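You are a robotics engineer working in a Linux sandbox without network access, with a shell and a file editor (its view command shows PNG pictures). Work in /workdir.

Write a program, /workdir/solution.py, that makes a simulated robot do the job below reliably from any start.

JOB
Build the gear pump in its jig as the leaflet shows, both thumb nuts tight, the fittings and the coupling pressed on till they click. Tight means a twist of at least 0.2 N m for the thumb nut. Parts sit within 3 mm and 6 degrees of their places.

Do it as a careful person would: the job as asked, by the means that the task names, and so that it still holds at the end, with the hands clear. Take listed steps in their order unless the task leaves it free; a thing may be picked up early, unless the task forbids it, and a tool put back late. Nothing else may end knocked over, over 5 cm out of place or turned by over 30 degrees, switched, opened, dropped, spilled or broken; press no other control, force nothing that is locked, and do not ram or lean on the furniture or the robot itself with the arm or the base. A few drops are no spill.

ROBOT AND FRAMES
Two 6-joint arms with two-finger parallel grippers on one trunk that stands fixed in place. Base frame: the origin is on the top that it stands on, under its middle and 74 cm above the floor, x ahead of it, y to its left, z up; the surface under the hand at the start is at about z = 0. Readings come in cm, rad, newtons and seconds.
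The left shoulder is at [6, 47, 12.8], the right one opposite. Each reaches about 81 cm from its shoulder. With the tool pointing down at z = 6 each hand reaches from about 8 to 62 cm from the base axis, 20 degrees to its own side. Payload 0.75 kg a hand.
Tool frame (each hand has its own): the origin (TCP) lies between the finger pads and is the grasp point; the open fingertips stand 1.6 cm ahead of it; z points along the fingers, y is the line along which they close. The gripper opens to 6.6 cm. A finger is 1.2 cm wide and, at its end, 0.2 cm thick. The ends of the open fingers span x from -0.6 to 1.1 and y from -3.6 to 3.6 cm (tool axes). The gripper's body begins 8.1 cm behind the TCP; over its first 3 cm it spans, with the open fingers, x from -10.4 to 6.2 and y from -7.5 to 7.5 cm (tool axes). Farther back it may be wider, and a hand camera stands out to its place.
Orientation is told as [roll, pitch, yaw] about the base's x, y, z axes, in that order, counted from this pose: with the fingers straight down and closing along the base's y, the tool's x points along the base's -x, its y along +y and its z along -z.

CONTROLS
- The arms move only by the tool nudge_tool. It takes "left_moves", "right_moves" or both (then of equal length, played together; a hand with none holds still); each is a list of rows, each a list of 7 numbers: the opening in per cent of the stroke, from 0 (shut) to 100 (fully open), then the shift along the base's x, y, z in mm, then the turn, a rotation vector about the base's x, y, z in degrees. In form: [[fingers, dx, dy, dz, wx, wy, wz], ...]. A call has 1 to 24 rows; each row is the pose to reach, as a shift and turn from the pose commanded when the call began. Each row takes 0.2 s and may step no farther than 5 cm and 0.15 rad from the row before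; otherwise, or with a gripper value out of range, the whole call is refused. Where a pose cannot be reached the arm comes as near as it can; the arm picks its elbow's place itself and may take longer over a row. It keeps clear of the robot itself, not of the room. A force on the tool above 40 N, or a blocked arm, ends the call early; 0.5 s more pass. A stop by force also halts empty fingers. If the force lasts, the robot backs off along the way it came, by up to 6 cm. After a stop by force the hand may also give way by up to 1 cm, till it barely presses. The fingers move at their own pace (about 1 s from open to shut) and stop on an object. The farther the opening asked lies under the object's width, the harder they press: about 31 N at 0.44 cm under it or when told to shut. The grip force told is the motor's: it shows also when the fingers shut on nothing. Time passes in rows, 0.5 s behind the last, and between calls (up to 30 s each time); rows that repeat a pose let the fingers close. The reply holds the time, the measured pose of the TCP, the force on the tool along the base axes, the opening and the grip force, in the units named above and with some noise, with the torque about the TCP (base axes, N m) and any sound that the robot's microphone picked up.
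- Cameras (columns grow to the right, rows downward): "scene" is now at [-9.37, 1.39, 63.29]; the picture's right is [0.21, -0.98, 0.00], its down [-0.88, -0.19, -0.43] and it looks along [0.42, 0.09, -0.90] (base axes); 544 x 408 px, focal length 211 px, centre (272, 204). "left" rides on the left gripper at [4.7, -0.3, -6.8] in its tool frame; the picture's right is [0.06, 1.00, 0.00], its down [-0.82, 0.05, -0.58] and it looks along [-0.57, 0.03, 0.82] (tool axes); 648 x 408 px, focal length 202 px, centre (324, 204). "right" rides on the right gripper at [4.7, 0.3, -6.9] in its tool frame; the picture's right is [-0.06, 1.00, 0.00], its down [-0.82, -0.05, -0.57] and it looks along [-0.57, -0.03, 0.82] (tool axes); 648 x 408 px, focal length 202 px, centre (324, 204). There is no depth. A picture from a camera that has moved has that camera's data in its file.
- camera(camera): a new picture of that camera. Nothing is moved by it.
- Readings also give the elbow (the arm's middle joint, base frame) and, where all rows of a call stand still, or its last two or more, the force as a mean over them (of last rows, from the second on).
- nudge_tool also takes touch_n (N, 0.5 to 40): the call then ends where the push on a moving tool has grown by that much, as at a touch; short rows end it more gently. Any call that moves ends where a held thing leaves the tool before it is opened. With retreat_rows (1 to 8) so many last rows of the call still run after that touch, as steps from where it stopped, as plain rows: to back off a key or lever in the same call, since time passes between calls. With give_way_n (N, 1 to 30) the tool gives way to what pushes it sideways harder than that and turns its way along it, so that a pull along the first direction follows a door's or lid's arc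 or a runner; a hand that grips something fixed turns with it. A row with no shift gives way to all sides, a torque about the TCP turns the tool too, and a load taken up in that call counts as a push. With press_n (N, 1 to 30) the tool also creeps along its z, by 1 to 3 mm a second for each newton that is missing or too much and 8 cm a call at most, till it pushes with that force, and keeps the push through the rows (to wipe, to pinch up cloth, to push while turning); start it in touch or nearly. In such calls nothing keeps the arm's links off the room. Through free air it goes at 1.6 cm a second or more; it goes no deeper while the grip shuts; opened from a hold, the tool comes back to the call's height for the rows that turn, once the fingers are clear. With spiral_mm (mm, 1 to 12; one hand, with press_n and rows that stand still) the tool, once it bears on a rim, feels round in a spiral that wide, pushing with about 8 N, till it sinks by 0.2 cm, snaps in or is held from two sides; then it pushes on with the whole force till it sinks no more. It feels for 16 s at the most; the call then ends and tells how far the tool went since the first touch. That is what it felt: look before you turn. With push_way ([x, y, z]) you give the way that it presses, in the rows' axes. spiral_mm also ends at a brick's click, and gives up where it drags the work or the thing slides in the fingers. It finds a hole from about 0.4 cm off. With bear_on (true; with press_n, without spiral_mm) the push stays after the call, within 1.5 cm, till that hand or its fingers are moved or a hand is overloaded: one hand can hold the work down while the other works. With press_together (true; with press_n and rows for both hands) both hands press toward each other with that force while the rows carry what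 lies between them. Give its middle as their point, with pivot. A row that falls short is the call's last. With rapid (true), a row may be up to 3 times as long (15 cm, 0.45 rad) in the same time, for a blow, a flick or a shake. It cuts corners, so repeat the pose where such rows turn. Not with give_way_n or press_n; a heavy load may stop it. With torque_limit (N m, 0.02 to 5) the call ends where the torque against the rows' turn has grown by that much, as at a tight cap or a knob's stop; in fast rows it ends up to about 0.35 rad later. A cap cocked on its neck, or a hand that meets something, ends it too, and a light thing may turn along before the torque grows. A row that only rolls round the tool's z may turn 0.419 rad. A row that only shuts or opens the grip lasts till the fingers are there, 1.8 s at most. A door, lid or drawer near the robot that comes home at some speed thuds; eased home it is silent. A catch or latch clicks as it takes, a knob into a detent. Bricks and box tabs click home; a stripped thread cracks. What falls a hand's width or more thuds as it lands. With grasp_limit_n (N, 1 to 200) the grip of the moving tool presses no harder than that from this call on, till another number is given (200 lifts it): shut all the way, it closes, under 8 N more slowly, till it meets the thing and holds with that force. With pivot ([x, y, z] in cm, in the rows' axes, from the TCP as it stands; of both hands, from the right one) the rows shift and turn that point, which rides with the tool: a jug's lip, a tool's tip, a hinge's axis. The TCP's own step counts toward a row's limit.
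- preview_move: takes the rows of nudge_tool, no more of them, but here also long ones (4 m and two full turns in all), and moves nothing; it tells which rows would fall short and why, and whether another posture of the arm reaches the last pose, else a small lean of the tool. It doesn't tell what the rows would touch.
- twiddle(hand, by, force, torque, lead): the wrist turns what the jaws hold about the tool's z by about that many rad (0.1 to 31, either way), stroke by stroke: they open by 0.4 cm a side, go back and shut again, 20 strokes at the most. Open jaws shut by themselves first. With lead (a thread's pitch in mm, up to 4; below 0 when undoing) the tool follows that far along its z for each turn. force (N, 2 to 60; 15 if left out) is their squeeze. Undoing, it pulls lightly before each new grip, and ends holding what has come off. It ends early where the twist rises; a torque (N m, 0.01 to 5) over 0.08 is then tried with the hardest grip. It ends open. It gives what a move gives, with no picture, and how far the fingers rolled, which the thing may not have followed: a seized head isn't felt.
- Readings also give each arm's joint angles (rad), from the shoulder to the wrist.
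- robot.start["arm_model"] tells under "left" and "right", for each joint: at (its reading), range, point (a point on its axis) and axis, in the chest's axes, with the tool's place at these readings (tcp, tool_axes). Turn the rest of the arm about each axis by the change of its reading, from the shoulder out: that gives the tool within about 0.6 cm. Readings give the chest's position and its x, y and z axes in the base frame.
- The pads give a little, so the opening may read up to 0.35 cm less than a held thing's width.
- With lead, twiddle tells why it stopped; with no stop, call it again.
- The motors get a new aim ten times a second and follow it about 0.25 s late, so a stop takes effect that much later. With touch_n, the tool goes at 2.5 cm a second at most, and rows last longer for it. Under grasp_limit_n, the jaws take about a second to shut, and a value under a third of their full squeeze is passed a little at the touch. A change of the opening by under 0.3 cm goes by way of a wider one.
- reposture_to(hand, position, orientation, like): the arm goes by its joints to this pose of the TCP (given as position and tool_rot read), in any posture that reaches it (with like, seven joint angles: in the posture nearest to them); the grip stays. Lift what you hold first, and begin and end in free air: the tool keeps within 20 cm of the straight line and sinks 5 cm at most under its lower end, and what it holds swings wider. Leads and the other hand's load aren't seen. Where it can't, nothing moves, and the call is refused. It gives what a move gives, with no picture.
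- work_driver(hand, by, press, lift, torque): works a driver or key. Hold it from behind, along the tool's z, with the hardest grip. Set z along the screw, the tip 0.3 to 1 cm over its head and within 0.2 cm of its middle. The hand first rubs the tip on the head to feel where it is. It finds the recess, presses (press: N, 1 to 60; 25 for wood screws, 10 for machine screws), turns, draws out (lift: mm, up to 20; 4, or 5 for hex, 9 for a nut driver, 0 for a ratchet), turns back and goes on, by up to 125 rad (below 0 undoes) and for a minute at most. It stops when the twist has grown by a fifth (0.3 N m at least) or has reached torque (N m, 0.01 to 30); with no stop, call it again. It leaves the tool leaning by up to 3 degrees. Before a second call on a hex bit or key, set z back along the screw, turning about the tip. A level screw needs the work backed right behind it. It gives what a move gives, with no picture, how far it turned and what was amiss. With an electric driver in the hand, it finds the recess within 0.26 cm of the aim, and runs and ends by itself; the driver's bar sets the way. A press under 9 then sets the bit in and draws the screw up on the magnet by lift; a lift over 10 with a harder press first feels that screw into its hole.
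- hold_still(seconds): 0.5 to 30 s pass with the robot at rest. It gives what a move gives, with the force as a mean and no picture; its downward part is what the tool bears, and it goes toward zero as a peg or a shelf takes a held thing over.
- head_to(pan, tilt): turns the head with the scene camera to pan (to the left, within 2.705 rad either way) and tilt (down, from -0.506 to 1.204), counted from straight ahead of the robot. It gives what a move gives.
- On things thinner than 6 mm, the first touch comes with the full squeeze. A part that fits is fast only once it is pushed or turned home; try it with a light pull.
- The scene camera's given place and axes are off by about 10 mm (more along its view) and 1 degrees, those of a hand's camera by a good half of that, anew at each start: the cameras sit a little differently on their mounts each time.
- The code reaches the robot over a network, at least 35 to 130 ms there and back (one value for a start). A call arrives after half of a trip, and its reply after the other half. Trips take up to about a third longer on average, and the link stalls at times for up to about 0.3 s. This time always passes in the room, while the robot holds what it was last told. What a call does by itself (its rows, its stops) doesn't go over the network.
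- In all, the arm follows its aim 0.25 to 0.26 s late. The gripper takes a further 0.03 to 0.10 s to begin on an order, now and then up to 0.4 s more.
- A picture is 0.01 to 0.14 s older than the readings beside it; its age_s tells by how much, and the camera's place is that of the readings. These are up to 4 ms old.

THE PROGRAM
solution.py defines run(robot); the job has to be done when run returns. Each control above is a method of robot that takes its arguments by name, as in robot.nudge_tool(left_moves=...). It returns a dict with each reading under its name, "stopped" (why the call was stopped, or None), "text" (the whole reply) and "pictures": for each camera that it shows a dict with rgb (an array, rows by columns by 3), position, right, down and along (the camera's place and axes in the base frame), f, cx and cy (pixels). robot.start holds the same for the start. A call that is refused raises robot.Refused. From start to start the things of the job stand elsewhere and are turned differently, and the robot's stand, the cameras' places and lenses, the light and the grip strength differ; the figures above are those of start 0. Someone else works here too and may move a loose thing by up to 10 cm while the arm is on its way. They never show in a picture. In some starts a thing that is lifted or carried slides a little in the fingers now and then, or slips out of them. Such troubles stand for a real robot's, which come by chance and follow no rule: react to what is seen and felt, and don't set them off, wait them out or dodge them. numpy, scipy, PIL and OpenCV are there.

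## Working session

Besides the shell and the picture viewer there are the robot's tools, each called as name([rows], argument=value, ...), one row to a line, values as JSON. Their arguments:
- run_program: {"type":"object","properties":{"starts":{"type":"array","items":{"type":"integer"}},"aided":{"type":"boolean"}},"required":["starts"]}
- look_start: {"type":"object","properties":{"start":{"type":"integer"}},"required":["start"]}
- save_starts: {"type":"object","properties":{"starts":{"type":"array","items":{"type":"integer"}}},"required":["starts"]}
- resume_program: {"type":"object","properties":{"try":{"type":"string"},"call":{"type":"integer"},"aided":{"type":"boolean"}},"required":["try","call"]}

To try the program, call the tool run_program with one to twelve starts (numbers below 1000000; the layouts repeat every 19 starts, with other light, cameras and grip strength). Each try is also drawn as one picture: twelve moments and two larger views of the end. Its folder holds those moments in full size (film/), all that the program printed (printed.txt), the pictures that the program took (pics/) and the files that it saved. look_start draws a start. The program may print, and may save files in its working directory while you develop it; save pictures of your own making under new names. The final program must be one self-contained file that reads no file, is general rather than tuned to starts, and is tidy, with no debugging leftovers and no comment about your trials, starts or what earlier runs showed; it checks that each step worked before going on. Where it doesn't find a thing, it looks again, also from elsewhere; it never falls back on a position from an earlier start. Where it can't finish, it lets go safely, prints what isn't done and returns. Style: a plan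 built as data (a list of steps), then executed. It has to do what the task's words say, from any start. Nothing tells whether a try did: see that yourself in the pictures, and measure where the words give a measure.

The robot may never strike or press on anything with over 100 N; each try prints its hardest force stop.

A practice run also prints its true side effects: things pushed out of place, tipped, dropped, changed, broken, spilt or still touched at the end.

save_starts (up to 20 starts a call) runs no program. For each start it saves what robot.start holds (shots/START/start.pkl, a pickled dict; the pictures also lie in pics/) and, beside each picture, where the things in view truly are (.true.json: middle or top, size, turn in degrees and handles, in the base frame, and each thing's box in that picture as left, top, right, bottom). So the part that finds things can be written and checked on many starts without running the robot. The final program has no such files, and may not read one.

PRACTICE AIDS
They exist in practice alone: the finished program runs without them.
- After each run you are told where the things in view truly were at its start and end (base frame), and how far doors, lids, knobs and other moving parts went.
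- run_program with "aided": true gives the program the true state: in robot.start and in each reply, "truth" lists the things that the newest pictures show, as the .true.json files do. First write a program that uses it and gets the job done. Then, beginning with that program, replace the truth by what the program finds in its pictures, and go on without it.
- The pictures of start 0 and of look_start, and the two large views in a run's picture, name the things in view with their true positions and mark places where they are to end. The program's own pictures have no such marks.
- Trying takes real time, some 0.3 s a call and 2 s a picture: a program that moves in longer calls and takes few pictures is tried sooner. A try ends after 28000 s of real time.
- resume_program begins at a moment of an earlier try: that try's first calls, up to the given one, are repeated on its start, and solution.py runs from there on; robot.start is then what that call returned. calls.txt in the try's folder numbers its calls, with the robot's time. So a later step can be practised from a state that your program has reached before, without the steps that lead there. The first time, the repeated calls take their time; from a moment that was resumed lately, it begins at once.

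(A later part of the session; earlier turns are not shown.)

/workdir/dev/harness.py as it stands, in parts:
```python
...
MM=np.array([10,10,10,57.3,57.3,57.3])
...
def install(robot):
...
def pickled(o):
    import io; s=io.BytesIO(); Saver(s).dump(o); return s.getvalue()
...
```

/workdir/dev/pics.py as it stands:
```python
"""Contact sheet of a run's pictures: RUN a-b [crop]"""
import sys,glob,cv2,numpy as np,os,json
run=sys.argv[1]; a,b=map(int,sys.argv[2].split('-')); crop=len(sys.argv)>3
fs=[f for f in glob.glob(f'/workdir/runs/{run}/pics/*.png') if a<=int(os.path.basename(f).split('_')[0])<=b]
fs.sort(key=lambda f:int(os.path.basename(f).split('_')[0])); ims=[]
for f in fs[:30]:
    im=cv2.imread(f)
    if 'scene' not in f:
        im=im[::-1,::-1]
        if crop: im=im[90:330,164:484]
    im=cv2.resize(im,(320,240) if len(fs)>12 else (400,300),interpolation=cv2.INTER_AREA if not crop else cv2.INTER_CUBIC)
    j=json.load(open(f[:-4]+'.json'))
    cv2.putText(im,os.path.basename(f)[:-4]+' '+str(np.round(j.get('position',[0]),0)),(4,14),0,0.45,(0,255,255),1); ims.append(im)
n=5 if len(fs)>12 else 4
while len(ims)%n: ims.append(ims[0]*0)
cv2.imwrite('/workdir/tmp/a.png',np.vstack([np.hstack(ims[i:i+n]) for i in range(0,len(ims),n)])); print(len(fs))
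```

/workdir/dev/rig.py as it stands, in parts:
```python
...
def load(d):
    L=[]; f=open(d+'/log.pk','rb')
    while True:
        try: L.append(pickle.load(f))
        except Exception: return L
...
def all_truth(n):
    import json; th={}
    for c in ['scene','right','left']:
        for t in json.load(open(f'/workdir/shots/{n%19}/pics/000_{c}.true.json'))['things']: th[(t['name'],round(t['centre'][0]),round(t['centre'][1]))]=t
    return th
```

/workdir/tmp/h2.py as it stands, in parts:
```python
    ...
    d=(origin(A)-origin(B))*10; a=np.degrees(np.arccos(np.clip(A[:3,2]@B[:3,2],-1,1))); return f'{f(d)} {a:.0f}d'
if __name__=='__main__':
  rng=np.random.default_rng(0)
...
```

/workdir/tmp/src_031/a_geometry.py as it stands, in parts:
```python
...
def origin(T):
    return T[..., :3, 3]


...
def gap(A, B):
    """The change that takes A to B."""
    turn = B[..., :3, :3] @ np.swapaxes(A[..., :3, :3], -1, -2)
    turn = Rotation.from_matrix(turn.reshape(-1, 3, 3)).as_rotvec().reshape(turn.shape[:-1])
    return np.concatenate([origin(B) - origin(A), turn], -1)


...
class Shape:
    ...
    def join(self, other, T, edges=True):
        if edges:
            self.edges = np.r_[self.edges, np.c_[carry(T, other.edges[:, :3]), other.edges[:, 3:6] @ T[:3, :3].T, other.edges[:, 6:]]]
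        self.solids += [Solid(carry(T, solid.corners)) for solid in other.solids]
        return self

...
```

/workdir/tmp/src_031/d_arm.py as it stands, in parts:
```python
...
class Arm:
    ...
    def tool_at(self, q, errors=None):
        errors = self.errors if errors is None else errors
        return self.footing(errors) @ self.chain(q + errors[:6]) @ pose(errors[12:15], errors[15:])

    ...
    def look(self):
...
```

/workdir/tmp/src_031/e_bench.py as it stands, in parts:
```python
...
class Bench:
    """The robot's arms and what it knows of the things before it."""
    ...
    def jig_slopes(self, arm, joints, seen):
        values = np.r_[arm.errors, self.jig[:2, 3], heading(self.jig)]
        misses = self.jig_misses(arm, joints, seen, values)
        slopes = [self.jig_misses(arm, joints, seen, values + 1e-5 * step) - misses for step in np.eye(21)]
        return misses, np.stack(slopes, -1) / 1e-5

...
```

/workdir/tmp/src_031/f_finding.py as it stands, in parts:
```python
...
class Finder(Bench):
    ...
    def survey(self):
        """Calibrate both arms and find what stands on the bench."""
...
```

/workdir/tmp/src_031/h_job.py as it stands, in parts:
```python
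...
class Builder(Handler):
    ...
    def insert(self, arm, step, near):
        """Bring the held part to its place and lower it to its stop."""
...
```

View /workdir/tmp/a.png

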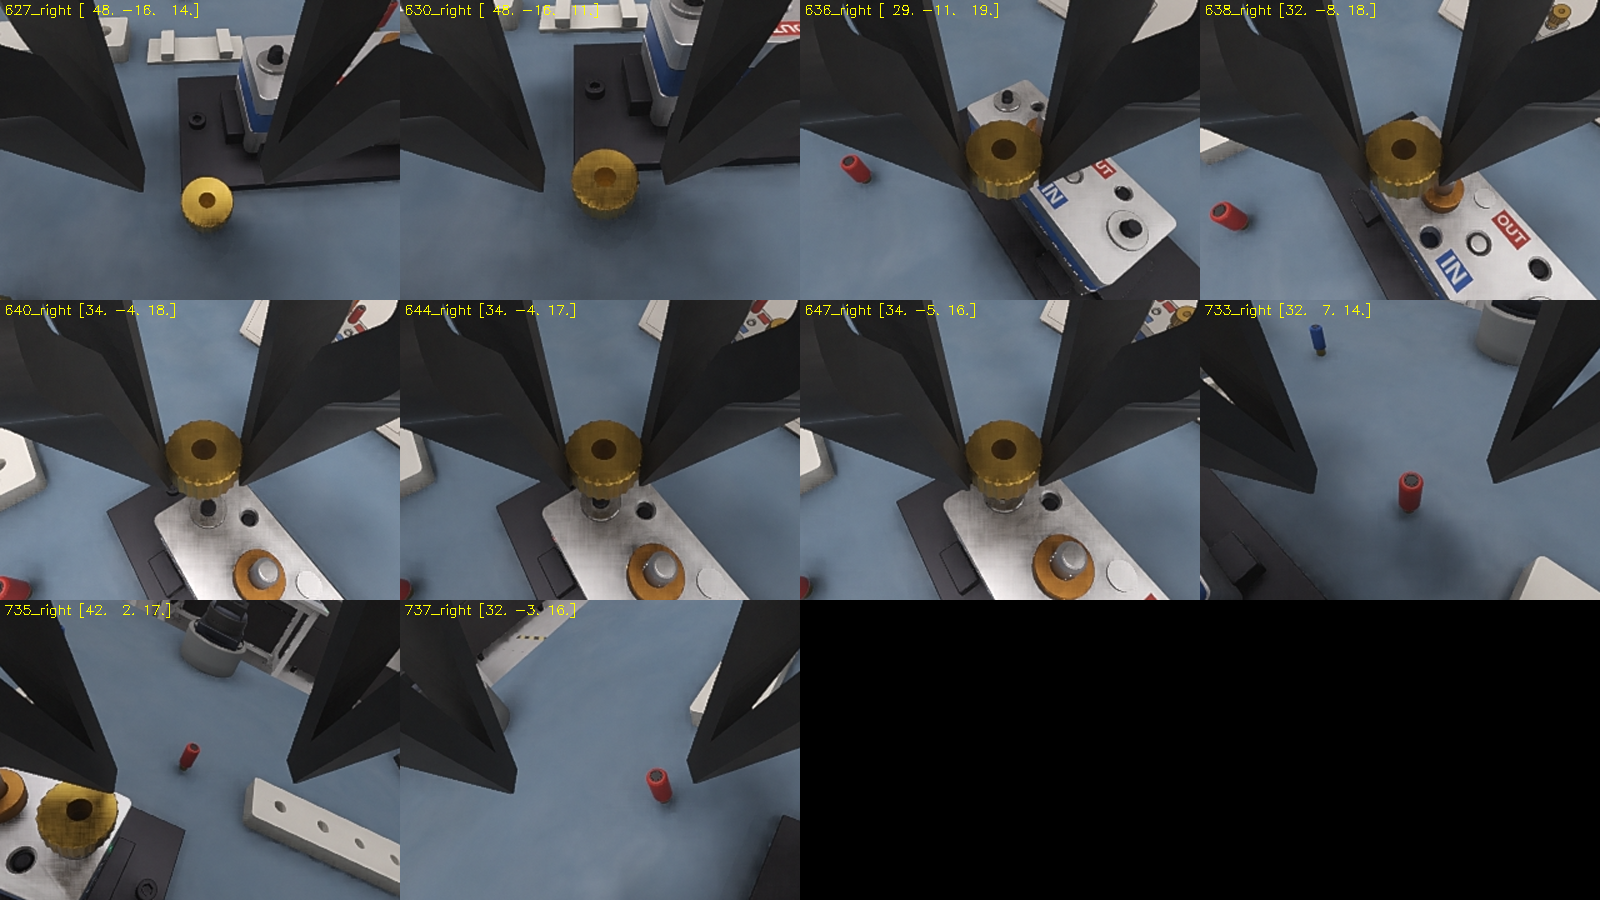

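```bash
cd /workdir; cat > dev/calls.py <<'E'
"""Compact list of calls with picture names: RUN a-b"""
import sys,glob,os
run=sys.argv[1]; a,b=map(int,sys.argv[2].split('-'))
pics=sorted((int(os.path.basename(f).split('_')[0]),os.path.basename(f)[:-4]) for f in glob.glob(f'/workdir/runs/{run}/pics/*.png'))[3:]
t=0;k=0;out=[]
for l in open(f'/workdir/runs/{run}/calls.txt'):
    w=l.split(); n,tt,name=int(w[0]),float(w[1]),w[3]
    s=f'{tt-t:.1f}'; t=tt
    if name=='camera': s='['+pics[k][1]+']'; k+=1
    elif name!='nudge_tool': s=name[:3].upper()
    if a<=n<=b: out.append((f'\n{n}: ' if n%20==0 or n==a else '')+s)
print(' '.join(out))
E
./py dev/calls.py 031_start89 480-860
```

```text
480: 6.2 4.1 1.2 3.5 1.0 1.0 1.2 5.5 3.8 1.3 3.4 1.0 1.0 1.3 5.4 3.9 1.2 3.4 1.1 1.2 
500: 5.4 3.9 1.2 3.5 1.4 5.9 4.3 2.3 1.6 REP 5.6 4.2 [561_left] 3.9 [563_left] 5.6 3.4 [566_left] 24.2 [569_left] 
520: 1.4 1.3 [572_left] 1.4 1.4 1.5 1.6 1.2 1.4 1.6 REP 4.9 [582_left] 3.0 [584_left] 5.6 1.8 [587_left] 19.8 1.3 
540: [591_left] 2.9 [593_left] 1.2 [595_left] 5.5 0.8 [598_left] 2.0 [600_left] 3.6 [602_left] 7.3 4.9 [605_left] 5.6 2.4 [608_left] 1.9 [610_left] 
560: 35.4 2.1 [614_left] 3.1 [616_left] 4.7 [618_left] 34.5 [620_left] 1.9 [622_left] 4.3 [625_left] 2.1 [627_left] 2.6 [629_left] 1.2 [631_left] 1.3 
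580: [633_left] 2.9 [635_left] 4.1 2.8 [638_right] 2.4 [640_right] 4.5 [642_right] 2.3 [644_right] 2.0 [646_right] 2.2 [648_right] 2.8 [650_right] 2.9 [652_right] 
600: 2.9 HEA [655_scene] 14.2 1.8 [658_right] 2.6 [660_right] 3.1 [662_right] 34.9 3.6 [666_left] 1.5 1.2 [669_left] 1.4 1.0 1.4 1.1 
620: 1.4 1.5 1.0 1.0 1.1 1.0 1.0 1.1 1.0 1.5 1.6 [685_left] REP 3.7 4.2 [689_right] 1.6 1.3 [692_right] 1.4 
640: 1.0 1.4 1.1 1.4 1.5 2.1 1.6 1.7 REP 5.2 [705_right] 5.6 1.2 [708_right] 4.8 [710_right] 15.5 4.1 [713_right] 1.5 
660: [715_right] 5.5 0.9 [718_right] 1.9 [720_right] 3.9 [722_right] 1.7 [724_right] 8.8 2.9 [727_right] 5.5 [730_right] 4.3 [732_right] 14.8 [734_right] 1.5 
680: 1.4 [737_right] 1.6 1.4 1.5 1.4 5.6 4.5 [744_right] 1.5 [746_right] 1.4 [748_right] 2.3 1.4 1.1 1.0 1.0 1.1 1.2 
700: 1.7 5.5 1.3 4.0 [761_left] 1.5 1.3 [764_left] 1.3 1.5 1.4 1.4 2.1 [770_left] 1.9 [772_left] 1.9 [774_left] 1.7 1.3 
720: [777_left] 1.4 1.1 [780_left] 1.1 1.0 1.1 1.0 1.0 1.1 1.0 4.2 1.2 3.5 1.0 1.4 5.5 4.0 1.2 3.5 
740: 1.0 1.0 1.3 5.4 3.8 1.3 3.4 1.4 5.5 3.8 1.2 3.6 1.2 5.4 3.9 1.2 3.4 1.1 1.0 1.4 
760: 5.5 3.8 1.2 3.6 1.2 5.6 4.1 1.4 1.7 REP 5.5 [830_left] 5.5 1.9 [833_left] 2.3 [835_left] 20.3 4.4 [838_left] 
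780: 2.0 [840_left] 5.5 1.2 [843_left] 2.1 [845_left] 1.3 [847_left] 4.4 3.9 [850_right] 5.6 4.5 [853_left] 2.7 [855_left] 3.9 [857_left] 34.2 
800: 4.6 [861_right] 1.4 1.2 [864_right] 1.5 1.0 1.1 1.4 1.1 1.4 2.0 1.0 1.0 1.1 1.0 1.0 1.3 1.6 [879_right] 
820: REP 2.5 [882_right] 1.5 1.2 [885_right] 1.4 1.4 1.4 1.5 2.6 [891_right] 1.2 [893_right] 1.4 [895_right] 1.7 1.2 [898_right] 1.6 
840: [900_right] 1.1 1.0 1.2 1.1 1.0 1.5 1.0 1.1 1.0 1.0 1.1 1.0 1.0 1.1 1.0 1.2 1.7 [918_right] 4.2 
860: [920_right]
```

```bash
cd /workdir; ./py dev/calls.py 031_start83 480-800;  ./py dev/calls.py 031_start85 150-872
```

```text
480: [526_right] 1.6 [528_right] 1.6 1.2 [531_right] 1.4 [533_right] 1.0 1.0 1.0 1.4 1.0 1.1 2.0 1.4 [542_right] 2.8 [544_right] 1.7 
500: 1.2 [547_right] 1.1 1.0 1.4 1.0 1.4 1.4 2.0 [555_right] 1.2 [557_right] 1.6 [560_right] 1.7 1.1 [563_right] 1.5 [565_right] 1.1 
520: 1.0 1.0 1.0 1.0 1.0 1.4 1.0 1.0 1.0 0.9 1.3 2.0 1.4 [580_right] 3.9 4.4 [583_left] 3.7 1.2 [586_left] 
540: 1.3 1.5 1.4 1.4 5.3 [593_left] 1.2 [595_left] 4.3 [597_left] 1.9 1.2 [600_left] 1.5 1.0 1.4 1.0 1.0 1.0 1.4 
560: 1.4 [609_left] 1.0 1.0 1.4 1.0 1.0 1.0 1.0 1.0 1.0 1.6 1.4 [621_left] 4.9 3.6 [625_right] 1.3 1.2 [628_right] 
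580: 1.3 1.4 1.4 1.4 2.8 [634_right] 1.2 [636_right] 1.6 [638_right] 1.9 1.2 [641_right] 1.5 [643_right] 1.1 1.0 1.0 4.6 1.1 
600: 3.4 1.0 1.0 1.2 5.4 3.9 1.6 3.4 1.0 1.0 1.6 5.4 3.9 1.2 3.4 1.0 1.0 1.2 5.3 4.0 
620: 1.6 3.4 1.1 1.0 1.2 5.4 3.8 1.2 3.4 1.0 1.0 1.2 5.4 3.8 1.6 3.4 1.0 1.0 1.2 5.8 
640: 1.0 1.0 1.0 1.0 2.0 1.4 [698_right] REP 3.3 [701_right] 1.6 1.0 [704_right] 1.0 1.0 0.9 1.0 1.0 1.5 REP 
660: 2.4 [713_right] 3.6 [715_right] 4.5 [717_right] 16.6 3.8 [721_right] 5.7 2.2 1.2 [725_right] 1.3 1.0 1.0 1.0 1.5 REP 4.0 
680: [733_right] 2.6 [735_right] 3.7 [737_right] 13.1 [739_right] 1.4 1.2 [742_right] 0.9 1.0 1.0 1.4 REP 4.4 [750_right] 4.6 [752_right] 2.4 
700: [754_right] 16.4 [756_right] 1.3 0.8 [759_right] 0.9 0.8 1.0 1.4 REP 2.2 [766_right] 2.0 [768_right] 4.4 [770_right] 12.7 [772_right] 1.6 
720: 1.2 [776_right] 1.3 1.4 1.2 1.4 3.5 [782_right] 1.2 [784_right] 2.5 [786_right] 1.8 1.2 [789_right] 1.5 [791_right] 1.0 1.0 1.0 
740: 1.0 1.0 4.8 1.2 3.4 1.0 1.0 1.4 5.3 3.8 1.6 3.4 1.0 1.0 1.2 5.4 3.8 1.6 3.4 1.2 
760: 5.5 3.8 1.6 3.4 1.2 5.4 3.7 1.2 3.5 1.0 1.0 1.2 5.4 3.7 1.7 3.4 1.0 1.0 1.4 5.7 
780: 1.0 1.0 1.0 1.1 1.4 [842_right] REP 3.0 [845_right] 1.4 1.2 [848_right] 1.3 1.4 1.2 1.4 3.0 [854_right] 1.8 [856_right] 
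800: 1.2

150: 1.4 [177_left] 1.0 0.9 1.1 1.0 0.9 1.0 1.4 1.0 
160: 2.4 1.6 [189_left] 5.8 1.6 [192_left] 1.5 1.1 [195_left] 1.5 1.3 1.4 1.4 2.6 [202_left] 1.8 [204_left] 1.6 [206_left] 1.8 
180: 1.0 [209_left] 1.4 [211_left] 1.0 1.0 0.9 1.0 1.0 1.1 1.0 1.4 0.9 1.6 1.8 [224_left] 4.7 5.0 [228_right] 1.9 
200: 1.2 [231_right] 1.3 1.4 0.9 1.0 1.0 1.3 5.3 [240_right] 4.8 [242_right] 3.0 [244_right] 10.2 4.0 [248_left] 3.8 [250_left] 3.5 
220: 5.4 3.7 [255_right] 3.2 [257_right] 5.4 [259_right] 3.1 [261_right] 11.7 3.9 [265_right] 3.0 [267_right] 5.4 3.2 [270_right] 9.7 2.6 [274_left] 
240: 2.8 [276_left] 2.2 [278_left] 2.2 [280_left] 5.3 [282_left] 2.4 [284_left] 3.6 [286_left] 3.9 5.5 3.5 [291_right] 1.2 [293_right] 4.0 [295_right] 
260: 2.6 [297_right] 2.4 [299_right] 2.0 [301_right] 2.6 [304_right] 2.0 [306_right] 3.2 [308_right] 4.0 HEA [311_scene] 22.8 5.2 [315_right] 4.4 [317_right] 
280: 4.4 [319_right] 8.2 [321_right] 3.8 [323_right] 5.4 [325_right] 19.8 0.8 [329_right] 2.5 [331_right] 3.2 [333_right] 20.1 5.5 1.4 [338_left] 4.5 
300: [340_left] 5.5 5.0 [343_left] 22.3 5.3 1.0 [348_left] 3.6 [350_left] 2.2 [352_left] 2.8 [354_left] 4.4 [356_left] 2.2 [358_left] 3.4 [360_left] 
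320: 2.8 [362_left] 2.0 [364_left] 3.5 5.4 3.0 [369_right] 1.9 [371_right] 3.8 [373_right] 2.0 [375_right] 2.2 [377_right] 2.6 [379_right] 2.4 [381_right] 
340: 3.2 HEA [384_scene] 17.9 4.9 [387_right] 3.6 [389_right] 5.5 0.9 [392_right] 8.0 [395_right] 1.5 1.2 [398_right] 1.3 1.3 1.0 1.0 
360: 1.0 0.9 1.4 1.4 2.2 [408_right] 1.4 [410_right] 1.4 [412_right] 1.6 1.5 [415_right] 1.2 [417_right] 1.3 [419_right] 4.4 [421_right] 1.4 
380: [423_right] 1.4 [425_right] 2.4 1.4 1.0 1.0 1.0 0.9 1.0 1.2 1.8 7.3 [437_right] 3.8 1.1 [440_right] 5.1 5.0 [443_left] 
400: 5.5 0.8 [446_left] 2.6 [448_left] 8.4 5.4 0.8 [453_right] 4.3 [455_right] 2.4 [457_right] 1.2 [459_right] 1.4 [461_right] 3.4 [463_right] 6.4 
420: 5.2 [466_left] 3.9 [468_left] 2.8 [470_left] 8.5 4.2 [474_right] 1.4 1.2 [477_right] 1.3 1.4 0.9 1.0 1.0 1.5 5.8 1.6 
440: [486_right] 4.6 [488_right] 5.5 0.7 [491_right] 8.3 4.8 [494_left] 5.0 5.4 3.9 [499_right] 3.4 [501_right] 3.6 [503_right] 1.6 [505_right] 3.0 
460: [507_right] 9.4 2.4 [510_right] 4.8 [512_right] 2.4 [514_right] 9.2 5.5 0.7 [519_left] 4.4 [521_left] 3.6 [523_left] 2.6 [525_left] 2.8 [527_left] 
480: 3.4 [529_left] 2.6 [531_left] 2.8 [533_left] 1.8 [535_left] 3.0 5.4 2.9 [539_right] 1.2 [541_right] 3.1 [543_right] 3.4 [545_right] 3.4 [548_right] 
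500: 3.7 [550_right] 2.2 [552_right] 3.8 HEA [555_scene] 22.7 4.8 [558_right] 5.4 2.2 [561_right] 4.7 [563_right] 10.3 3.1 [566_right] 2.4 [569_right] 
520: 2.0 [571_right] 19.9 [573_right] 4.9 [575_right] 5.5 1.2 [578_right] 19.2 4.4 [582_right] 3.1 [584_right] 5.5 0.7 [587_right] 20.8 4.8 [590_left] 
540: 4.7 [592_left] 2.2 [594_left] 3.8 [596_left] 5.0 [598_left] 2.2 [600_left] 3.0 [602_left] 2.4 [604_left] 3.2 5.4 2.7 [609_right] 3.2 [611_right] 
560: 4.0 [613_right] 1.8 [615_right] 2.8 [617_right] 2.8 [619_right] 4.2 [621_right] 2.0 [623_right] 3.7 HEA [626_scene] 18.5 [628_left] 1.8 [630_left] 5.4 
580: 2.6 [633_left] 8.9 5.4 1.7 [637_right] 2.3 1.2 [640_right] 1.3 1.4 0.9 1.0 1.4 1.4 2.2 [648_right] 2.8 [650_right] 1.4 
600: [652_right] 1.5 1.6 [656_right] 1.1 [658_right] 1.4 [660_right] 6.6 0.8 [663_right] 1.9 [665_right] 1.2 1.4 REP 5.5 1.9 [671_right] 1.4 
620: [673_right] 5.4 2.0 [676_right] 6.2 2.0 [679_right] 1.6 [681_right] 1.4 [683_right] 1.1 1.4 REP 5.5 1.9 [689_right] 5.4 2.0 [692_right] 
640: 1.4 [694_right] 6.2 2.0 [698_right] 1.9 [700_right] 1.6 [702_right] 1.7 1.3 1.0 1.0 1.0 0.9 1.0 1.0 0.9 1.0 1.0 
660: 1.0 0.9 1.0 1.0 0.9 1.2 1.4 REP 4.8 [723_right] 4.7 [725_right] 5.5 1.2 [728_right] 2.0 [730_right] 9.4 3.8 [733_left] 
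680: 3.8 5.4 4.6 [737_right] 5.4 0.8 [741_right] 2.4 [743_right] 2.0 [745_right] 1.3 [747_right] 9.7 [749_right] 2.0 [751_right] 5.4 1.2 [754_right] 
700: 8.8 4.6 [757_left] 2.2 [759_left] 3.1 [761_left] 3.0 [763_left] 3.1 [765_left] 3.8 [767_left] 1.6 [769_left] 3.6 5.4 5.2 [773_right] 4.0 
720: [775_right] 2.6 [778_right] 1.2 [780_right] 2.4 [782_right] 2.4 [784_right] 2.8 [786_right] 2.0 [788_right] 3.4 [790_right] 3.2 HEA [793_scene] 21.1 [795_left] 
740: 3.6 [797_left] 2.9 [799_left] 9.5 [801_left] 5.5 [803_left] 4.5 [805_left] 21.6 5.4 [808_right] 3.0 [810_right] 4.5 [813_right] 21.9 5.4 0.8 
760: [817_left] 4.6 [819_left] 4.8 [821_left] 22.9 [823_left] 2.0 [825_left] 1.8 [827_left] 2.2 [829_left] 2.6 [831_left] 2.0 [833_left] 2.0 [835_left] 4.4 
780: 5.4 1.6 [839_right] 2.0 [842_right] 2.2 [844_right] 2.0 [846_right] 2.2 [848_right] 4.2 [850_right] 1.2 [852_right] 2.4 [854_right] 1.2 [856_right] 3.8 
800: HEA [859_scene] 23.1 1.0 [862_left] 1.8 [864_left] 5.4 1.8 [867_left] 8.8 4.8 [870_right] 3.8 [872_right] 4.3 [874_right] 22.2 2.4 [877_right] 
820: 5.4 2.4 [880_right] 3.9 [883_right] 17.5 4.6 [886_left] 5.5 0.8 [889_left] 5.0 [891_left] 23.2 1.8 [894_left] 1.4 0.9 [897_left] 1.7 
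840: 1.3 1.4 1.4 5.4 0.9 [904_left] 1.6 [906_left] 1.3 [908_left] 1.9 1.4 0.9 1.0 1.0 1.0 0.9 1.6 1.4 4.5 
860: 4.4 [921_right] 1.5 1.2 [924_right] 1.3 1.0 1.3 1.0 1.0 0.9 1.4 4.6
```

```bash
cd /workdir; ./py dev/pics.py 031_start85 224-262 c
```

```text
12
```

View /workdir/tmp/a.png

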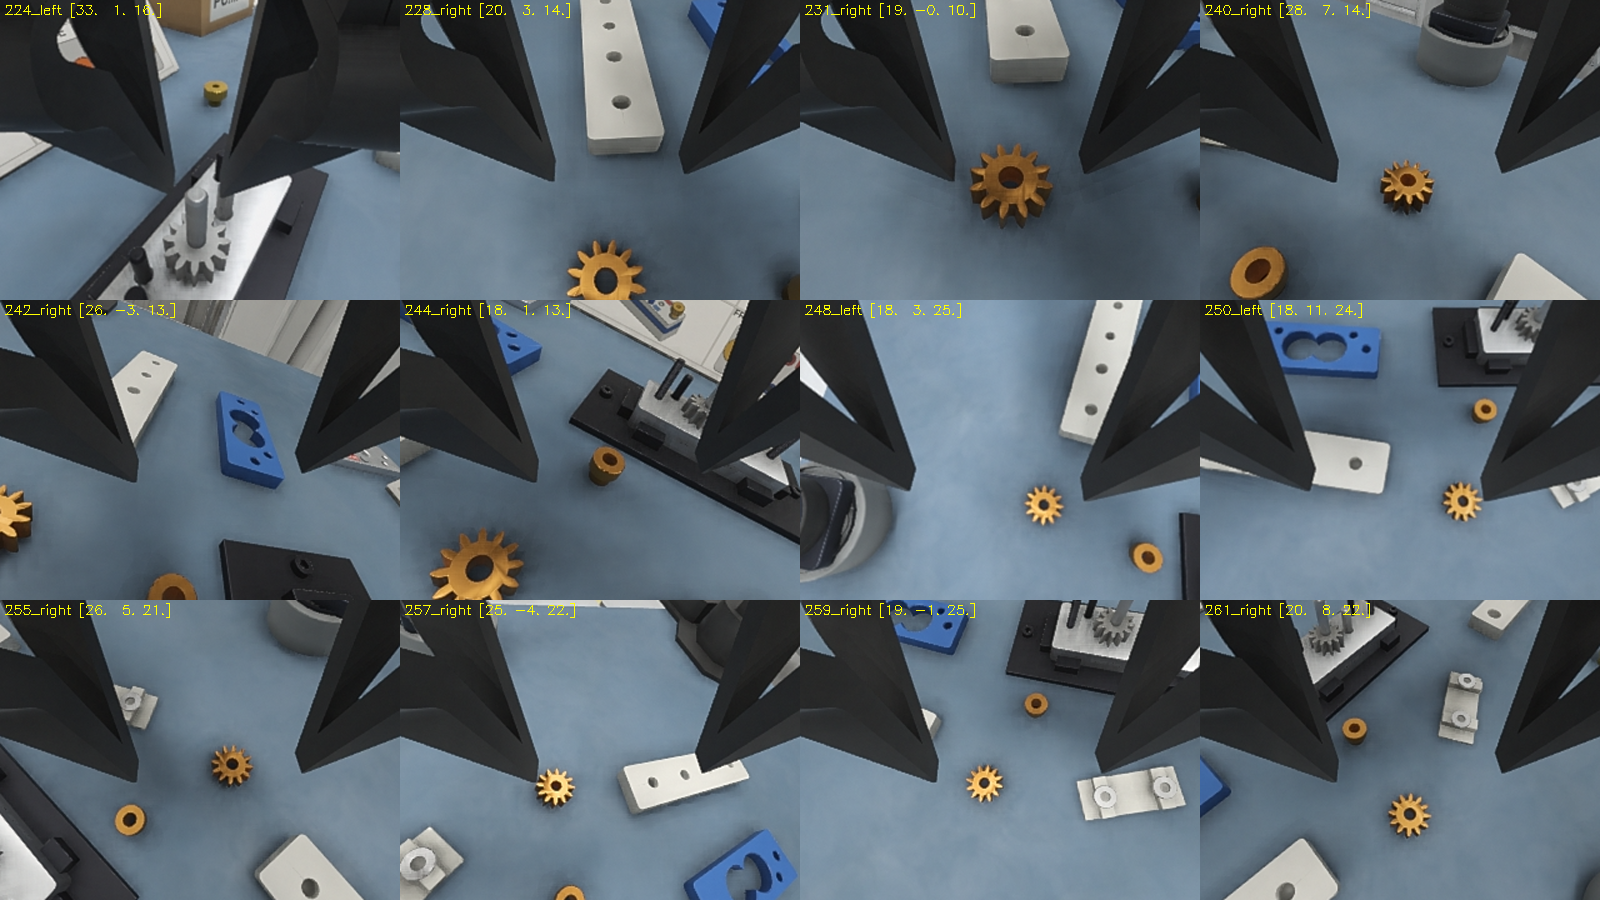

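save_starts(starts=[83,85,88,89])

```text
shots/83: start.pkl, pics/000_scene.true.json, pics/000_right.true.json, pics/000_left.true.json
shots/85: start.pkl, pics/000_scene.true.json, pics/000_right.true.json, pics/000_left.true.json
shots/88: start.pkl, pics/000_scene.true.json, pics/000_right.true.json, pics/000_left.true.json
shots/89: start.pkl, pics/000_scene.true.json, pics/000_right.true.json, pics/000_left.true.json
```

```bash
cd /workdir; cat dev/surv.py; cat dev/src/b_vision.py
```

```text
"""Offline access to the recorded surveys."""
import sys,os,glob; sys.path.insert(0,'/workdir/dev')
from harness import *
RUNS=sorted(glob.glob('/workdir/runs/*/survey.pk'))
class Dummy:
    class Refused(Exception): pass
    n=0
S.robot=Dummy()
def survey(k,looks=12):
    b,rec,n,(sp,sc),truth=unpickled(open(RUNS[k],'rb').read())
    arms={a.side:a for a in b.arms}; views=[]
    for side,q,op,p in rec[:n+looks]:
        a=arms[side]; T=a.tool_at(q); v=View(p,T@a.mount,[(fingers(op),T)]); v.joints=q; views.append(v)
    base=[t for t in truth if t['name']=='pump base'][0]['centre']; shift=(origin(b.jig)-base)*[1,1,0]
    for t in truth: t['at']=np.array(t['centre'])+shift
    b.furniture=[(MAST,pose())]+[(ARM_FOOT,pose(a.shoulder*[1,1,0])) for a in b.arms]
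    return b,views,View(sp,sc),truth
def named(truth,name): return [t for t in truth if t['name']==name]
def draw(v,segs,scale=2,col=(0,255,0)):
    im=cv2.resize(v.rgb[:,:,::-1],None,fx=scale,fy=scale,interpolation=cv2.INTER_CUBIC)
    for P in segs:
        ok=carry(inv(v.camera),P)[:,2]>1
        for q in v.project(P[ok]): cv2.circle(im,tuple(np.round((q+.5)*scale-.5).astype(int).tolist()),1,col,-1)
    return im
def stocked(k):
    b,views,scene,truth=survey(k,0); b.letdowns=[]; K={x.name:x for x in STOCK}
    b.things=[Thing(K[n],T,ROUGH) for n,T in pickle.load(open(f'/workdir/tmp/stock/{k}.pk','rb'))]
    return b


# ---------------------------------------------------------------- pictures

def camera_pose(picture):
    u, _, vt = np.linalg.svd(np.array([picture["right"], picture["down"], picture["along"]], float).T)
    T = pose(picture["position"])
    T[:3, :3] = u @ vt
    return T


def ramp(values, low, high):
    return np.clip((values - low) / (high - low), 0, 1)


def unhidden(points, eye, things):
    """Which of the points show from eye past these (shape, pose) pairs."""
    clear, sights = np.ones(len(points), bool), unit(points - eye)
    for shape, T in things:
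        local = carry(inv(T), np.r_[points, [eye]])
        for solid in shape.solids:
            toward = T[:3, :3] @ (solid.centre - local[-1])
            near = clear & ((sights @ toward) ** 2 > toward @ toward - (solid.radius + 0.1) ** 2)
            if near.any():
                clear[near] = ~solid.hides(local[:-1][near], local[-1], 0.04)
    return clear


class View:
    """A picture, the camera's pose, and the (shape, pose) pairs that may be in the way."""

    def __init__(self, picture, camera, blockers=()):
        self.rgb = np.asarray(picture["rgb"])
        self.size = self.rgb.shape[:2]
        self.focal = picture["f"]
        self.centre = np.array([picture["cx"], picture["cy"]]) - 0.5
        self.camera = camera
        self.blockers = list(blockers)

    @property
    @lru_cache(maxsize=4)
    def image(self):
        return cv2.GaussianBlur(self.rgb.astype(np.float32), (0, 0), 0.7)

    @cached_property
    def paints(self):
        """How much each pixel looks like each paint (up to 255), with the mat's colour as the measure."""
        pixels = self.project(lattice(np.arange(0, 50, 0.5), np.arange(-40, 40, 0.5), [0]))
        column, row = np.unique(pixels[self.inside(pixels)].astype(int), axis=0).T
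        colours = self.image[row, column] + 8
        warmth = np.log(colours[:, 0] / colours[:, 2])
        colours = colours[(warmth < -0.12) & (warmth > -0.6) & (colours[:, 1] > 50)]
        mat = np.median(colours, 0) if len(colours) > 30 else np.array([110, 127, 147])
        red, green, blue = np.moveaxis((self.image + 8) / mat * [0.865, 1, 1.155], -1, 0).astype(np.float32)
        warmth, light = np.log(red / blue), np.log((red + green + blue) / 3)
        hue, warm = (green - blue) / np.maximum(red - blue, 1e-3) + green / red, ramp(warmth, 0.17, 0.45)
        grey = ramp(warmth, -0.21, -0.11) * (1 - warm)

        def tinted(low, high):
            return warm * ramp(hue, low - 0.09, low + 0.09) * ramp(hue, high + 0.09, high - 0.09)
        paints = {"blue": ramp(warmth, -0.42, -0.62), "red": tinted(0, 0.78), "orange": tinted(0.78, 1.16),
                  "bronze": tinted(1.13, 1.43), "brass": tinted(1.4, 2.1), "steel": grey * ramp(light, -0.6, -0.25),
                  "white": grey * ramp(light, 0.05, 0.35), "mat": ramp(np.abs(warmth + 0.29), 0.17, 0.08), "warm": warm,
                  "black": ramp(light, -0.45, -0.8) * (1 - warm) * ramp(warmth, -0.45, -0.3)}
        return {name: (255 * values).astype(np.uint8) for name, values in paints.items()}

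    @cached_property
    def grain(self):
        """For each pixel, the way that the colour changes (as twice its angle); nearly 127 long from a faint edge on."""
        across, down = (cv2.Sobel(self.image, -1, *order, scale=1 / 8) for order in ((1, 0), (0, 1)))
        grain = np.stack([(across ** 2 - down ** 2).sum(2), 2 * (across * down).sum(2)], -1)
        return np.rint(127 * grain / (norm(grain)[..., None] + FAINT ** 2)).astype(np.int8)

    def covered(self, things, margin):
        """The pixels that these (shape, pose) pairs cover, grown by a margin in pixels."""
        mask = np.zeros(self.size, np.uint8)
        for shape, T in things:
            for solid in shape.solids:
                local = carry(inv(self.camera) @ T, solid.corners)
                ahead, behind = local[local[:, 2] > 0.5], local[local[:, 2] <= 0.5]
                shares = (ahead[:, None, 2:] - 0.5) / (ahead[:, None, 2:] - behind[:, 2:])
                local = np.r_[ahead, (ahead[:, None] + shares * (behind - ahead[:, None])).reshape(-1, 3)]
                if len(local):
                    cv2.fillConvexPoly(mask, cv2.convexHull(np.rint(self.project(carry(self.camera, local))).astype(np.int32)), 1)
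        return cv2.dilate(mask, np.ones((2 * margin + 1,) * 2, np.uint8)) > 0

    def overlook(self, things):
        """Take no more notice of the edges of these (shape, pose) pairs."""
        mask = np.ones(self.size, np.int8)
        for shape, T in things:
            points, ways, _ = shape.outline(origin(inv(T) @ self.camera))
            pixels = self.project(carry(T, np.r_[points, points + shape.spacing / 2 * ways]))
            for pixel in np.rint(pixels[self.inside(pixels, 0)]).astype(int).tolist():
                cv2.circle(mask, pixel, 2, 0, -1)
        self.grain = self.grain * mask[..., None]
        return self

    def project(self, points):
        local = (points - origin(self.camera)) @ self.camera[:3, :3]
        return local[..., :2] / np.maximum(local[..., 2:], 0.1) * self.focal + self.centre

    def inside(self, pixels, border=4):
        column, row, (height, width) = pixels[..., 0], pixels[..., 1], self.size
        return (column > border) & (row > border) & (column < width - 1 - border) & (row < height - 1 - border)

    def sees(self, points, others=()):
        return self.inside(self.project(points)) & unhidden(points, origin(self.camera), [*self.blockers, *others])

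    def read(self, image, pixels):
        """The image's nearest values at any array of pixels; 0 outside of it."""
        column, row = np.moveaxis(np.rint(pixels).astype(int), -1, 0)
        height, width = image.shape[:2]
        inside = self.inside(pixels, 0)
        return image[row.clip(0, height - 1), column.clip(0, width - 1)] * (inside if image.ndim == 2 else inside[..., None])

    def trace(self, T, points, ways):
        """Edge points as pixels, with their outward normals and how much of their length shows."""
        pixels = self.project(carry(T, points))
        tangents = self.project(carry(T, points + 0.01 * ways)) - pixels
        lengths = norm(tangents)
        return pixels, unit(tangents)[..., ::-1] * [-1, 1], lengths / lengths.max(-1, keepdims=True).clip(1e-9)

    def match(self, shape, T, reach, others=()):
        """For each edge point in sight: the point, the nearest edge in the picture, its normal, strength and share."""
        points, ways, sides = shape.outline(origin(inv(T) @ self.camera))
        clear = self.sees(carry(T, points), others)
        points, ways, sides = points[clear], ways[clear], sides[clear]
        if not len(points):
            return points, np.zeros((0, 2)), np.zeros((0, 2)), np.zeros(0), np.zeros(0)
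        pixels, normals, shares = self.trace(T, points, ways)
        steps = np.arange(-reach - 1, reach + 1.01, 0.5)
        grid = (pixels[:, None] + normals[:, None] * steps[:, None]).astype(np.float32)
        profile = cv2.remap(self.image, grid[..., 0], grid[..., 1], cv2.INTER_CUBIC, borderMode=cv2.BORDER_REPLICATE)
        change = profile[:, 2:] - profile[:, :-2]
        slope = norm(change) * (change.sum(2) * sides[:, None] <= 0)
        middle, steps = slope[:, 1:-1], steps[2:-2]
        peaks = middle * (middle >= slope[:, :-2]) * (middle >= slope[:, 2:])
        rows, best = np.arange(len(points)), np.argmax(np.sqrt(peaks) * np.exp(-0.5 * (steps / reach) ** 2), 1)
        a, b, c = (slope[rows, best + k] for k in range(3))
        offsets = steps[best] + 0.5 * np.clip(0.5 * (a - c) / np.minimum(a - 2 * b + c, -1e-6), -1, 1)
        offsets += GLARE * change[rows, best + 1].sum(1) / np.maximum(b * 3 ** 0.5, 1e-6)
        return points, pixels + normals * offsets[:, None], normals, peaks[rows, best], shares


GLARE = 0.15        # pixels by which a light face seems to reach beyond its edge
SWELL = 0.2         # pixels by which all edges of a thing may seem to lie farther out or in
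FAINT = 5.0         # the weakest change of colour per pixel that counts as an edge


@dataclass
class Fit:
    pose: np.ndarray
    covariance: np.ndarray
    information: np.ndarray     # what the edges alone tell of the pose
    support: float              # the share of the edges in sight that were found in place
    count: int                  # how many edge points were in sight
    merit: float = 0.0          # how like the thing the pictures are: over 1 where it stands out well


def spread(shift, turn, axes=np.eye(4)):
    """The covariance of a pose, from standard deviations along and about the given axes."""
    return turned(np.diag(np.r_[np.broadcast_to(shift, 3), np.broadcast_to(turn, 3)] ** 2), axes)


def turned(covariance, T):
    """The covariance of a pose given in T's axes, in the axes that T is given in."""
    R = np.kron(np.eye(2), T[:3, :3])
    return R @ covariance @ R.T


def pivoted(covariance, T, point):
    """The covariance of the pose T, from that of its shift and turn about one of its points."""
    lever = np.eye(6)
    lever[:3, 3:] = np.cross(np.eye(3), T[:3, :3] @ point)
    return lever @ covariance @ lever.T


def best_of(fits):
    return max(fits, key=lambda found: found.merit)


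def fit(views, shape, expected, covariance, start=None, reaches=(4, 3, 2, 1.5), others=()):
    """The pose near the expected one at which the shape's edges lie on those in the pictures."""
    T, prior = expected if start is None else start, inv(covariance)
    for reach in reaches:
        matches = [view.match(shape, T, reach, others) for view in views]
        strength, lengths = (np.concatenate([match[k] for match in matches]) for k in (3, 4))
        swell = 0.0
        for scale in (reach / 2, reach / 3, reach / 4):
            misses, slopes = [], []
            for view, (points, pixels, normals, *_) in zip(views, matches):
                world = carry(T, points)
                local = carry(inv(view.camera), world)
                depth = np.maximum(local[:, 2:], 0.1)
                pull = np.c_[normals, -(normals * local[:, :2] / depth).sum(1)] * view.focal / depth
                pull = pull @ view.camera[:3, :3].T
                misses.append(((pixels - view.project(world)) * normals).sum(1))
                slopes.append(np.c_[pull, np.cross(world - origin(T), pull)])
            misses, slopes = np.concatenate(misses), np.concatenate(slopes)
            weights = (strength > FAINT) * np.minimum(strength / 20, 1) * lengths / (1 + ((misses - swell) / scale) ** 2) / 0.6 ** 2
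            shares = weights / (weights.sum() + SWELL ** -2)
            weighted = (slopes - shares @ slopes).T * weights
            information = weighted @ slopes
            step = np.linalg.solve(information + prior, weighted @ misses + prior @ gap(T, expected))
            T, swell = moved(T, step), shares @ (misses - slopes @ step)
    found = (strength > FAINT) & (np.abs(misses) < 0.7)
    return Fit(T, inv(information + prior), information, found @ lengths / max(lengths.sum(), 1e-9), len(found))


def climb(score, expected, covariance, count=400):
    """The pose that scores best, by ever narrower sampling round the expected one."""
    random, root = np.random.default_rng(0), np.linalg.cholesky(covariance)
    best = np.zeros((1, 6))
    for width, size in ((1.2, count), (0.5, count // 2), (0.25, 300), (0.12, 200), (0.06, 100)):
        draws = np.r_[best, best[random.integers(len(best), size=size)] + random.normal(size=(size, 6)) * width]
        scores = score(moved(expected, draws @ root.T)) - 0.004 * (draws ** 2).sum(1)
        best = draws[np.argsort(-scores)[:8]]
    return moved(expected, root @ best[0])


def contrast(view, shape, T, width):
    """A score for poses near T: how far the edges with a known side show it, that many pixels out."""
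    points, ways, sides = shape.outline(origin(inv(T) @ view.camera))
    chosen = np.flatnonzero(view.sees(carry(T, points)) & (sides != 0))
    chosen = chosen[::max(1, len(chosen) // 120)]
    points, ways, sides = points[chosen], ways[chosen], sides[chosen]
    light = cv2.GaussianBlur(np.log(view.image.sum(2) + 30), (0, 0), width / 2)

    def score(poses):
        pixels, normals, _ = view.trace(poses, points, ways)
        out = normals * width
        steps = (view.read(light, pixels - out) - view.read(light, pixels + out)) * view.inside(pixels, width + 1)
        return np.clip(steps * sides, -0.5, 0.5).sum(-1) / max(len(points), 1)
    return score


def likeness(view, kind, T, blur, others=()):
    """A score for poses near T: how well the picture's edges and paints agree with the kind's."""
    eye = origin(inv(T) @ view.camera)
    points, ways, _ = kind.shape.outline(eye)
    chosen = np.flatnonzero(view.sees(carry(T, points), others))
    shown = min(len(chosen) / max(0.3 * len(points), 1), 1)
    chosen = chosen[np.random.default_rng(0).permutation(len(chosen))[:90]]
    points, ways, grain = points[chosen], ways[chosen], cv2.GaussianBlur(view.grain / np.float32(127), (0, 0), blur)
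    marks = kind.silhouette(eye) if kind.marks and tilt(T) > 0.3 and kind.turns > 2 else kind.marks
    marks = [(paint, spots[view.sees(carry(T, spots), others)], weight) for paint, spots, weight in marks]

    def score(poses):
        total = np.zeros(len(poses))
        if len(points):
            pixels, normals, lengths = view.trace(poses, points, ways)
            doubled = np.stack([normals[..., 0] ** 2 - normals[..., 1] ** 2, 2 * normals[..., 0] * normals[..., 1]], -1)
            total += ((view.read(grain, pixels) * doubled).sum(-1) * lengths).sum(-1) / lengths.sum(-1)
        for paint, spots, weight in marks:
            if len(spots):
                painted = view.read(view.paints[paint], view.project(carry(poses, spots))).mean(-1) / 255
                total += (0.6 if weight > 0 else 0.3) * weight * painted
        return shown * total
    return score


def joint_likeness(views, kind, T, blur, others=()):
    scores = [likeness(view, kind, T, blur, others) for view in views]
    return lambda poses: np.mean([score(poses) for score in scores], 0)


def recognise(views, kind, expected, covariance, others=()):
    """Search for a thing round its expected pose. Returns its fit, with how like it the pictures are there."""
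    reach = np.sqrt(covariance[:3, :3].trace()) * views[0].focal / norm(origin(expected) - origin(views[0].camera))
    score = joint_likeness(views, kind, expected, np.clip(reach / 6, 1, 2.5), others)
    start = climb(score, expected, covariance, int(np.clip(150 * reach, 400, 2000)))
    found = fit(views, kind.shape, expected, covariance, start, (3, 2, 1.5), others)
    found.merit = joint_likeness(views, kind, found.pose, 0.8, others)(found.pose[None])[0]
    return found
```

```bash
cd /workdir; cat > dev/replay.py <<'E'
"""Offline replay of a run's pictures: no motion."""
import sys,os,glob,json; sys.path.insert(0,'/workdir/dev')
from harness import *
class Tape:
    class Refused(Exception): pass
    def __init__(s,run):
        no=int(run.split('start')[1]); s.start=pickle.load(open(f'/workdir/shots/{no}/start.pkl','rb'))
        s.files=sorted(glob.glob(f'/workdir/runs/{run}/pics/*.png'),key=lambda f:int(os.path.basename(f).split('_')[0]))[3:]
        s.k=0; s.n=0; s.now=rig.all_truth(no).values(); s.seen=rig.all_truth(no)
    def pic(s,f):
        p=json.load(open(f[:-4]+'.json')); p['rgb']=cv2.imread(f)[:,:,::-1].copy(); return p
    def seek(s,n): s.k=[int(os.path.basename(f).split('_')[0]) for f in s.files].index(n)
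    def camera(s,camera):
        f=s.files[s.k]; s.k+=1; s.n=int(os.path.basename(f).split('_')[0])
        return {'pictures':{camera:s.pic(f)}}
    def side(s): return os.path.basename(s.files[s.k])[:-4].split('_')[1]
    def head_to(s,**k): pass
def begin(run):
    os.makedirs('/workdir/tmp/rp',exist_ok=True); os.chdir('/workdir/tmp/rp')
    rig.LOG=sys.stdout
    Bench.travel=lambda *a: None
    def look_from(b,arm,joints):
        arm=b.arms[b.robot.side()=='right']; arm.opening=6.6; return arm.look()
    Bench.look_from=look_from
    robot=Tape(run); install(robot); return Builder(robot),robot
if __name__=='__main__':
    b,robot=begin(sys.argv[1]); b.survey()
    for a in b.arms:
        print(a.side,'errors',f(a.errors*np.r_[[57.3]*6,[10]*3,[57.3]*3,[10]*3,[57.3]*3]),'mount',f(gap(a.told_mount,a.mount)*MM))
        for s in b.sightings:
            if s[0] is a: print('   ',f(b.jig_slopes(a,s[1],s[2])[0]*MM),f(origin(a.tool_at(s[1]))))
    print(f(origin(b.jig)))
    open(f'/workdir/tmp/rp/{sys.argv[1]}.pk','wb').write(pickled(b))
E
./py dev/replay.py 031_start85 2>&1 | cut -c1-170
```

```text
  c7 stands leaflet [54.5 -5.3 -0.0] merit 1.17 true ?
  #1 c7 fit fingers [1.1 0.5 4.0 -0.1 -0.1 0.0] sup 1.00 n106
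  #2 c10 fit jig [-5.5 -1.0 0.2 -1.0 2.1 -0.6] sup 1.00 n373
  #3 c13 fit jig [0.0 -11.0 -0.5 -0.5 -0.6 -0.6] sup 0.95 n270
  #4 c15 fit jig [-3.4 2.0 -4.3 0.4 -0.3 0.2] sup 1.00 n290
  #5 c18 fit jig [0.3 -0.8 -0.6 -0.2 0.0 -0.3] sup 0.98 n321
  #6 c20 fit jig [1.0 -0.6 -0.4 -0.3 -0.1 -0.2] sup 0.99 n300
  #7 c24 fit jig [-0.4 1.3 -0.1 -0.1 -0.4 -0.1] sup 1.00 n285
  #8 c26 fit jig [0.0 -0.7 0.1 -0.0 -0.1 -0.0] sup 0.96 n363
  #9 c26 fit fingers [-4.8 -4.5 -3.3 -0.2 0.2 1.3] sup 0.93 n106
  #10 c30 fit jig [-15.3 2.0 -5.0 2.1 4.6 -5.3] sup 1.00 n327
  #11 c34 fit jig [5.7 5.1 2.3 1.4 -0.5 0.0] sup 0.98 n370
  #12 c36 fit jig [-1.2 8.3 2.5 0.6 -0.2 0.2] sup 1.00 n366
  #13 c39 fit jig [-1.8 -1.0 -2.7 0.1 -0.2 -0.1] sup 0.99 n357
  #14 c42 fit jig [3.6 1.7 -0.1 -0.3 -0.4 0.0] sup 0.91 n350
  #15 c44 fit jig [-1.1 3.9 0.3 0.2 -0.1 -0.0] sup 0.99 n370
  #16 c47 fit jig [2.3 2.6 0.8 0.4 -0.1 0.2] sup 0.98 n273
  #17 c81 fit jig [-7.7 0.0 5.5 0.0 -0.7 0.4] sup 0.99 n371
  c81 stands leaflet [54.8 -5.4 0.1] merit 1.29 true ?
  c81 stands carton [65.5 -50.3 0.2] merit 0.91 true ?
  c81 stands housing [35.9 18.1 0.0] merit 1.42 err [-1.1 1.1 -0.4] tilt 0/0
  c81 stands shaft block [24.5 19.3 0.0] merit 1.50 true ?
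  c81 stands fitting block [26.5 -28.5 0.1] merit 1.43 true ?
  c81 stands cover [52.5 20.7 0.1] merit 1.32 err [-0.8 2.1 1.0] tilt 1/0
  c81 stands ribbed rest [22.4 -9.2 -0.1] merit 1.34 err [0.1 -0.9 -0.8] tilt 0/0
  c81 stands thumb nut [45.9 -21.9 0.0] merit 1.31 err [0.1 -0.2 0.2] tilt 0/0
  c81 stands thumb nut [11.5 -28.0 -0.1] merit 1.23 err [0.4 -3.5 -1.2] tilt 0/0
  c81 stands coupling [50.4 -10.9 0.0] merit 1.36 err [0.8 0.4 0.4] tilt 0/0
  c81 stands bush [28.4 1.0 -0.0] merit 1.41 err [-0.7 0.0 -0.2] tilt 0/0
  c81 stands idler gear [19.8 3.9 0.0] merit 0.91 err [-0.5 -0.6 0.1] tilt 0/0
  c81 stands inlet fitting [43.1 -36.4 0.2] merit 1.13 err [0.9 -1.6 1.1] tilt 0/0
  c81 stands outlet fitting [41.1 -20.7 0.1] merit 1.20 err [0.6 -0.7 0.8] tilt 0/0
  c81 stands dowel [25.7 25.8 0.4] merit 1.40 err [-2.5 1.1 -0.7] tilt 0/0
  c81 stands dowel [25.0 21.8 0.4] merit 1.39 err [-1.8 0.6 -0.7] tilt 0/0
  c81 stands washer [21.3 -6.8 1.2] merit 0.85 err [-21.2 46.9 -0.5] tilt 0/0
  c81 stands washer [23.5 -11.6 1.3] merit 0.80 err [-0.0 -1.2 0.4] tilt 0/0
  c81 stands drive gear [5.6 13.8 -0.2] merit 0.95 err [-1.7 -1.2 -1.8] tilt 0/0
  c81 stands idler axle [51.1 2.1 -0.0] merit 1.13 err [-0.9 0.0 -0.2] tilt 0/0
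left errors [-0.3 0.3 0.1 1.7 -0.4 -0.9 0.1 0.3 1.1 0.2 -0.6 -0.0 1.1 -0.4 -1.1 0.2 -0.1 -0.0] mount [-1.2 -0.4 -4.1 0.1 0.1 -0.0]
    [-0.3 0.4 0.3 -0.0 0.1 0.0] [36.9 -4.7 16.7]
    [2.7 -3.0 -2.1 -0.4 -0.2 -0.4] [18.3 12.5 13.6]
    [-0.2 -0.0 0.2 0.1 -0.0 0.1] [34.9 19.2 13.2]
    [0.5 -0.2 -0.5 -0.1 0.1 -0.2] [15.7 -3.4 20.9]
    [0.9 -0.3 -0.7 -0.2 -0.0 -0.1] [15.9 4.8 17.8]
    [-0.1 0.5 -0.1 -0.0 -0.2 -0.0] [41.7 17.3 13.7]
    [-0.0 -0.4 -0.1 0.0 -0.1 -0.0] [39.8 16.9 17.7]
right errors [1.4 -0.3 0.4 -3.7 -1.3 -3.4 -0.1 -0.3 7.1 -0.5 -0.0 0.1 2.3 2.4 -3.7 -0.5 0.2 -0.1] mount [5.2 3.6 3.5 0.2 -0.2 -1.3]
    [-0.9 -0.6 -0.1 0.2 0.0 -0.1] [39.7 -6.7 16.7]
    [0.1 -1.4 -0.1 0.1 0.2 0.2] [19.6 -15.0 23.2]
    [-0.7 0.5 -1.1 0.0 -0.3 -0.1] [42.6 -28.6 17.4]
    [0.2 -0.1 -0.6 0.0 -0.2 0.1] [16.9 5.0 20.5]
    [1.1 0.8 -0.1 -0.0 -0.3 0.1] [42.6 -31.1 16.8]
    [-0.2 1.0 -0.3 0.1 -0.1 -0.1] [26.3 -23.6 21.1]
    [1.3 1.1 0.0 0.3 -0.1 0.1] [16.5 -2.1 21.7]
[36.9 -5.9 0.0]
```

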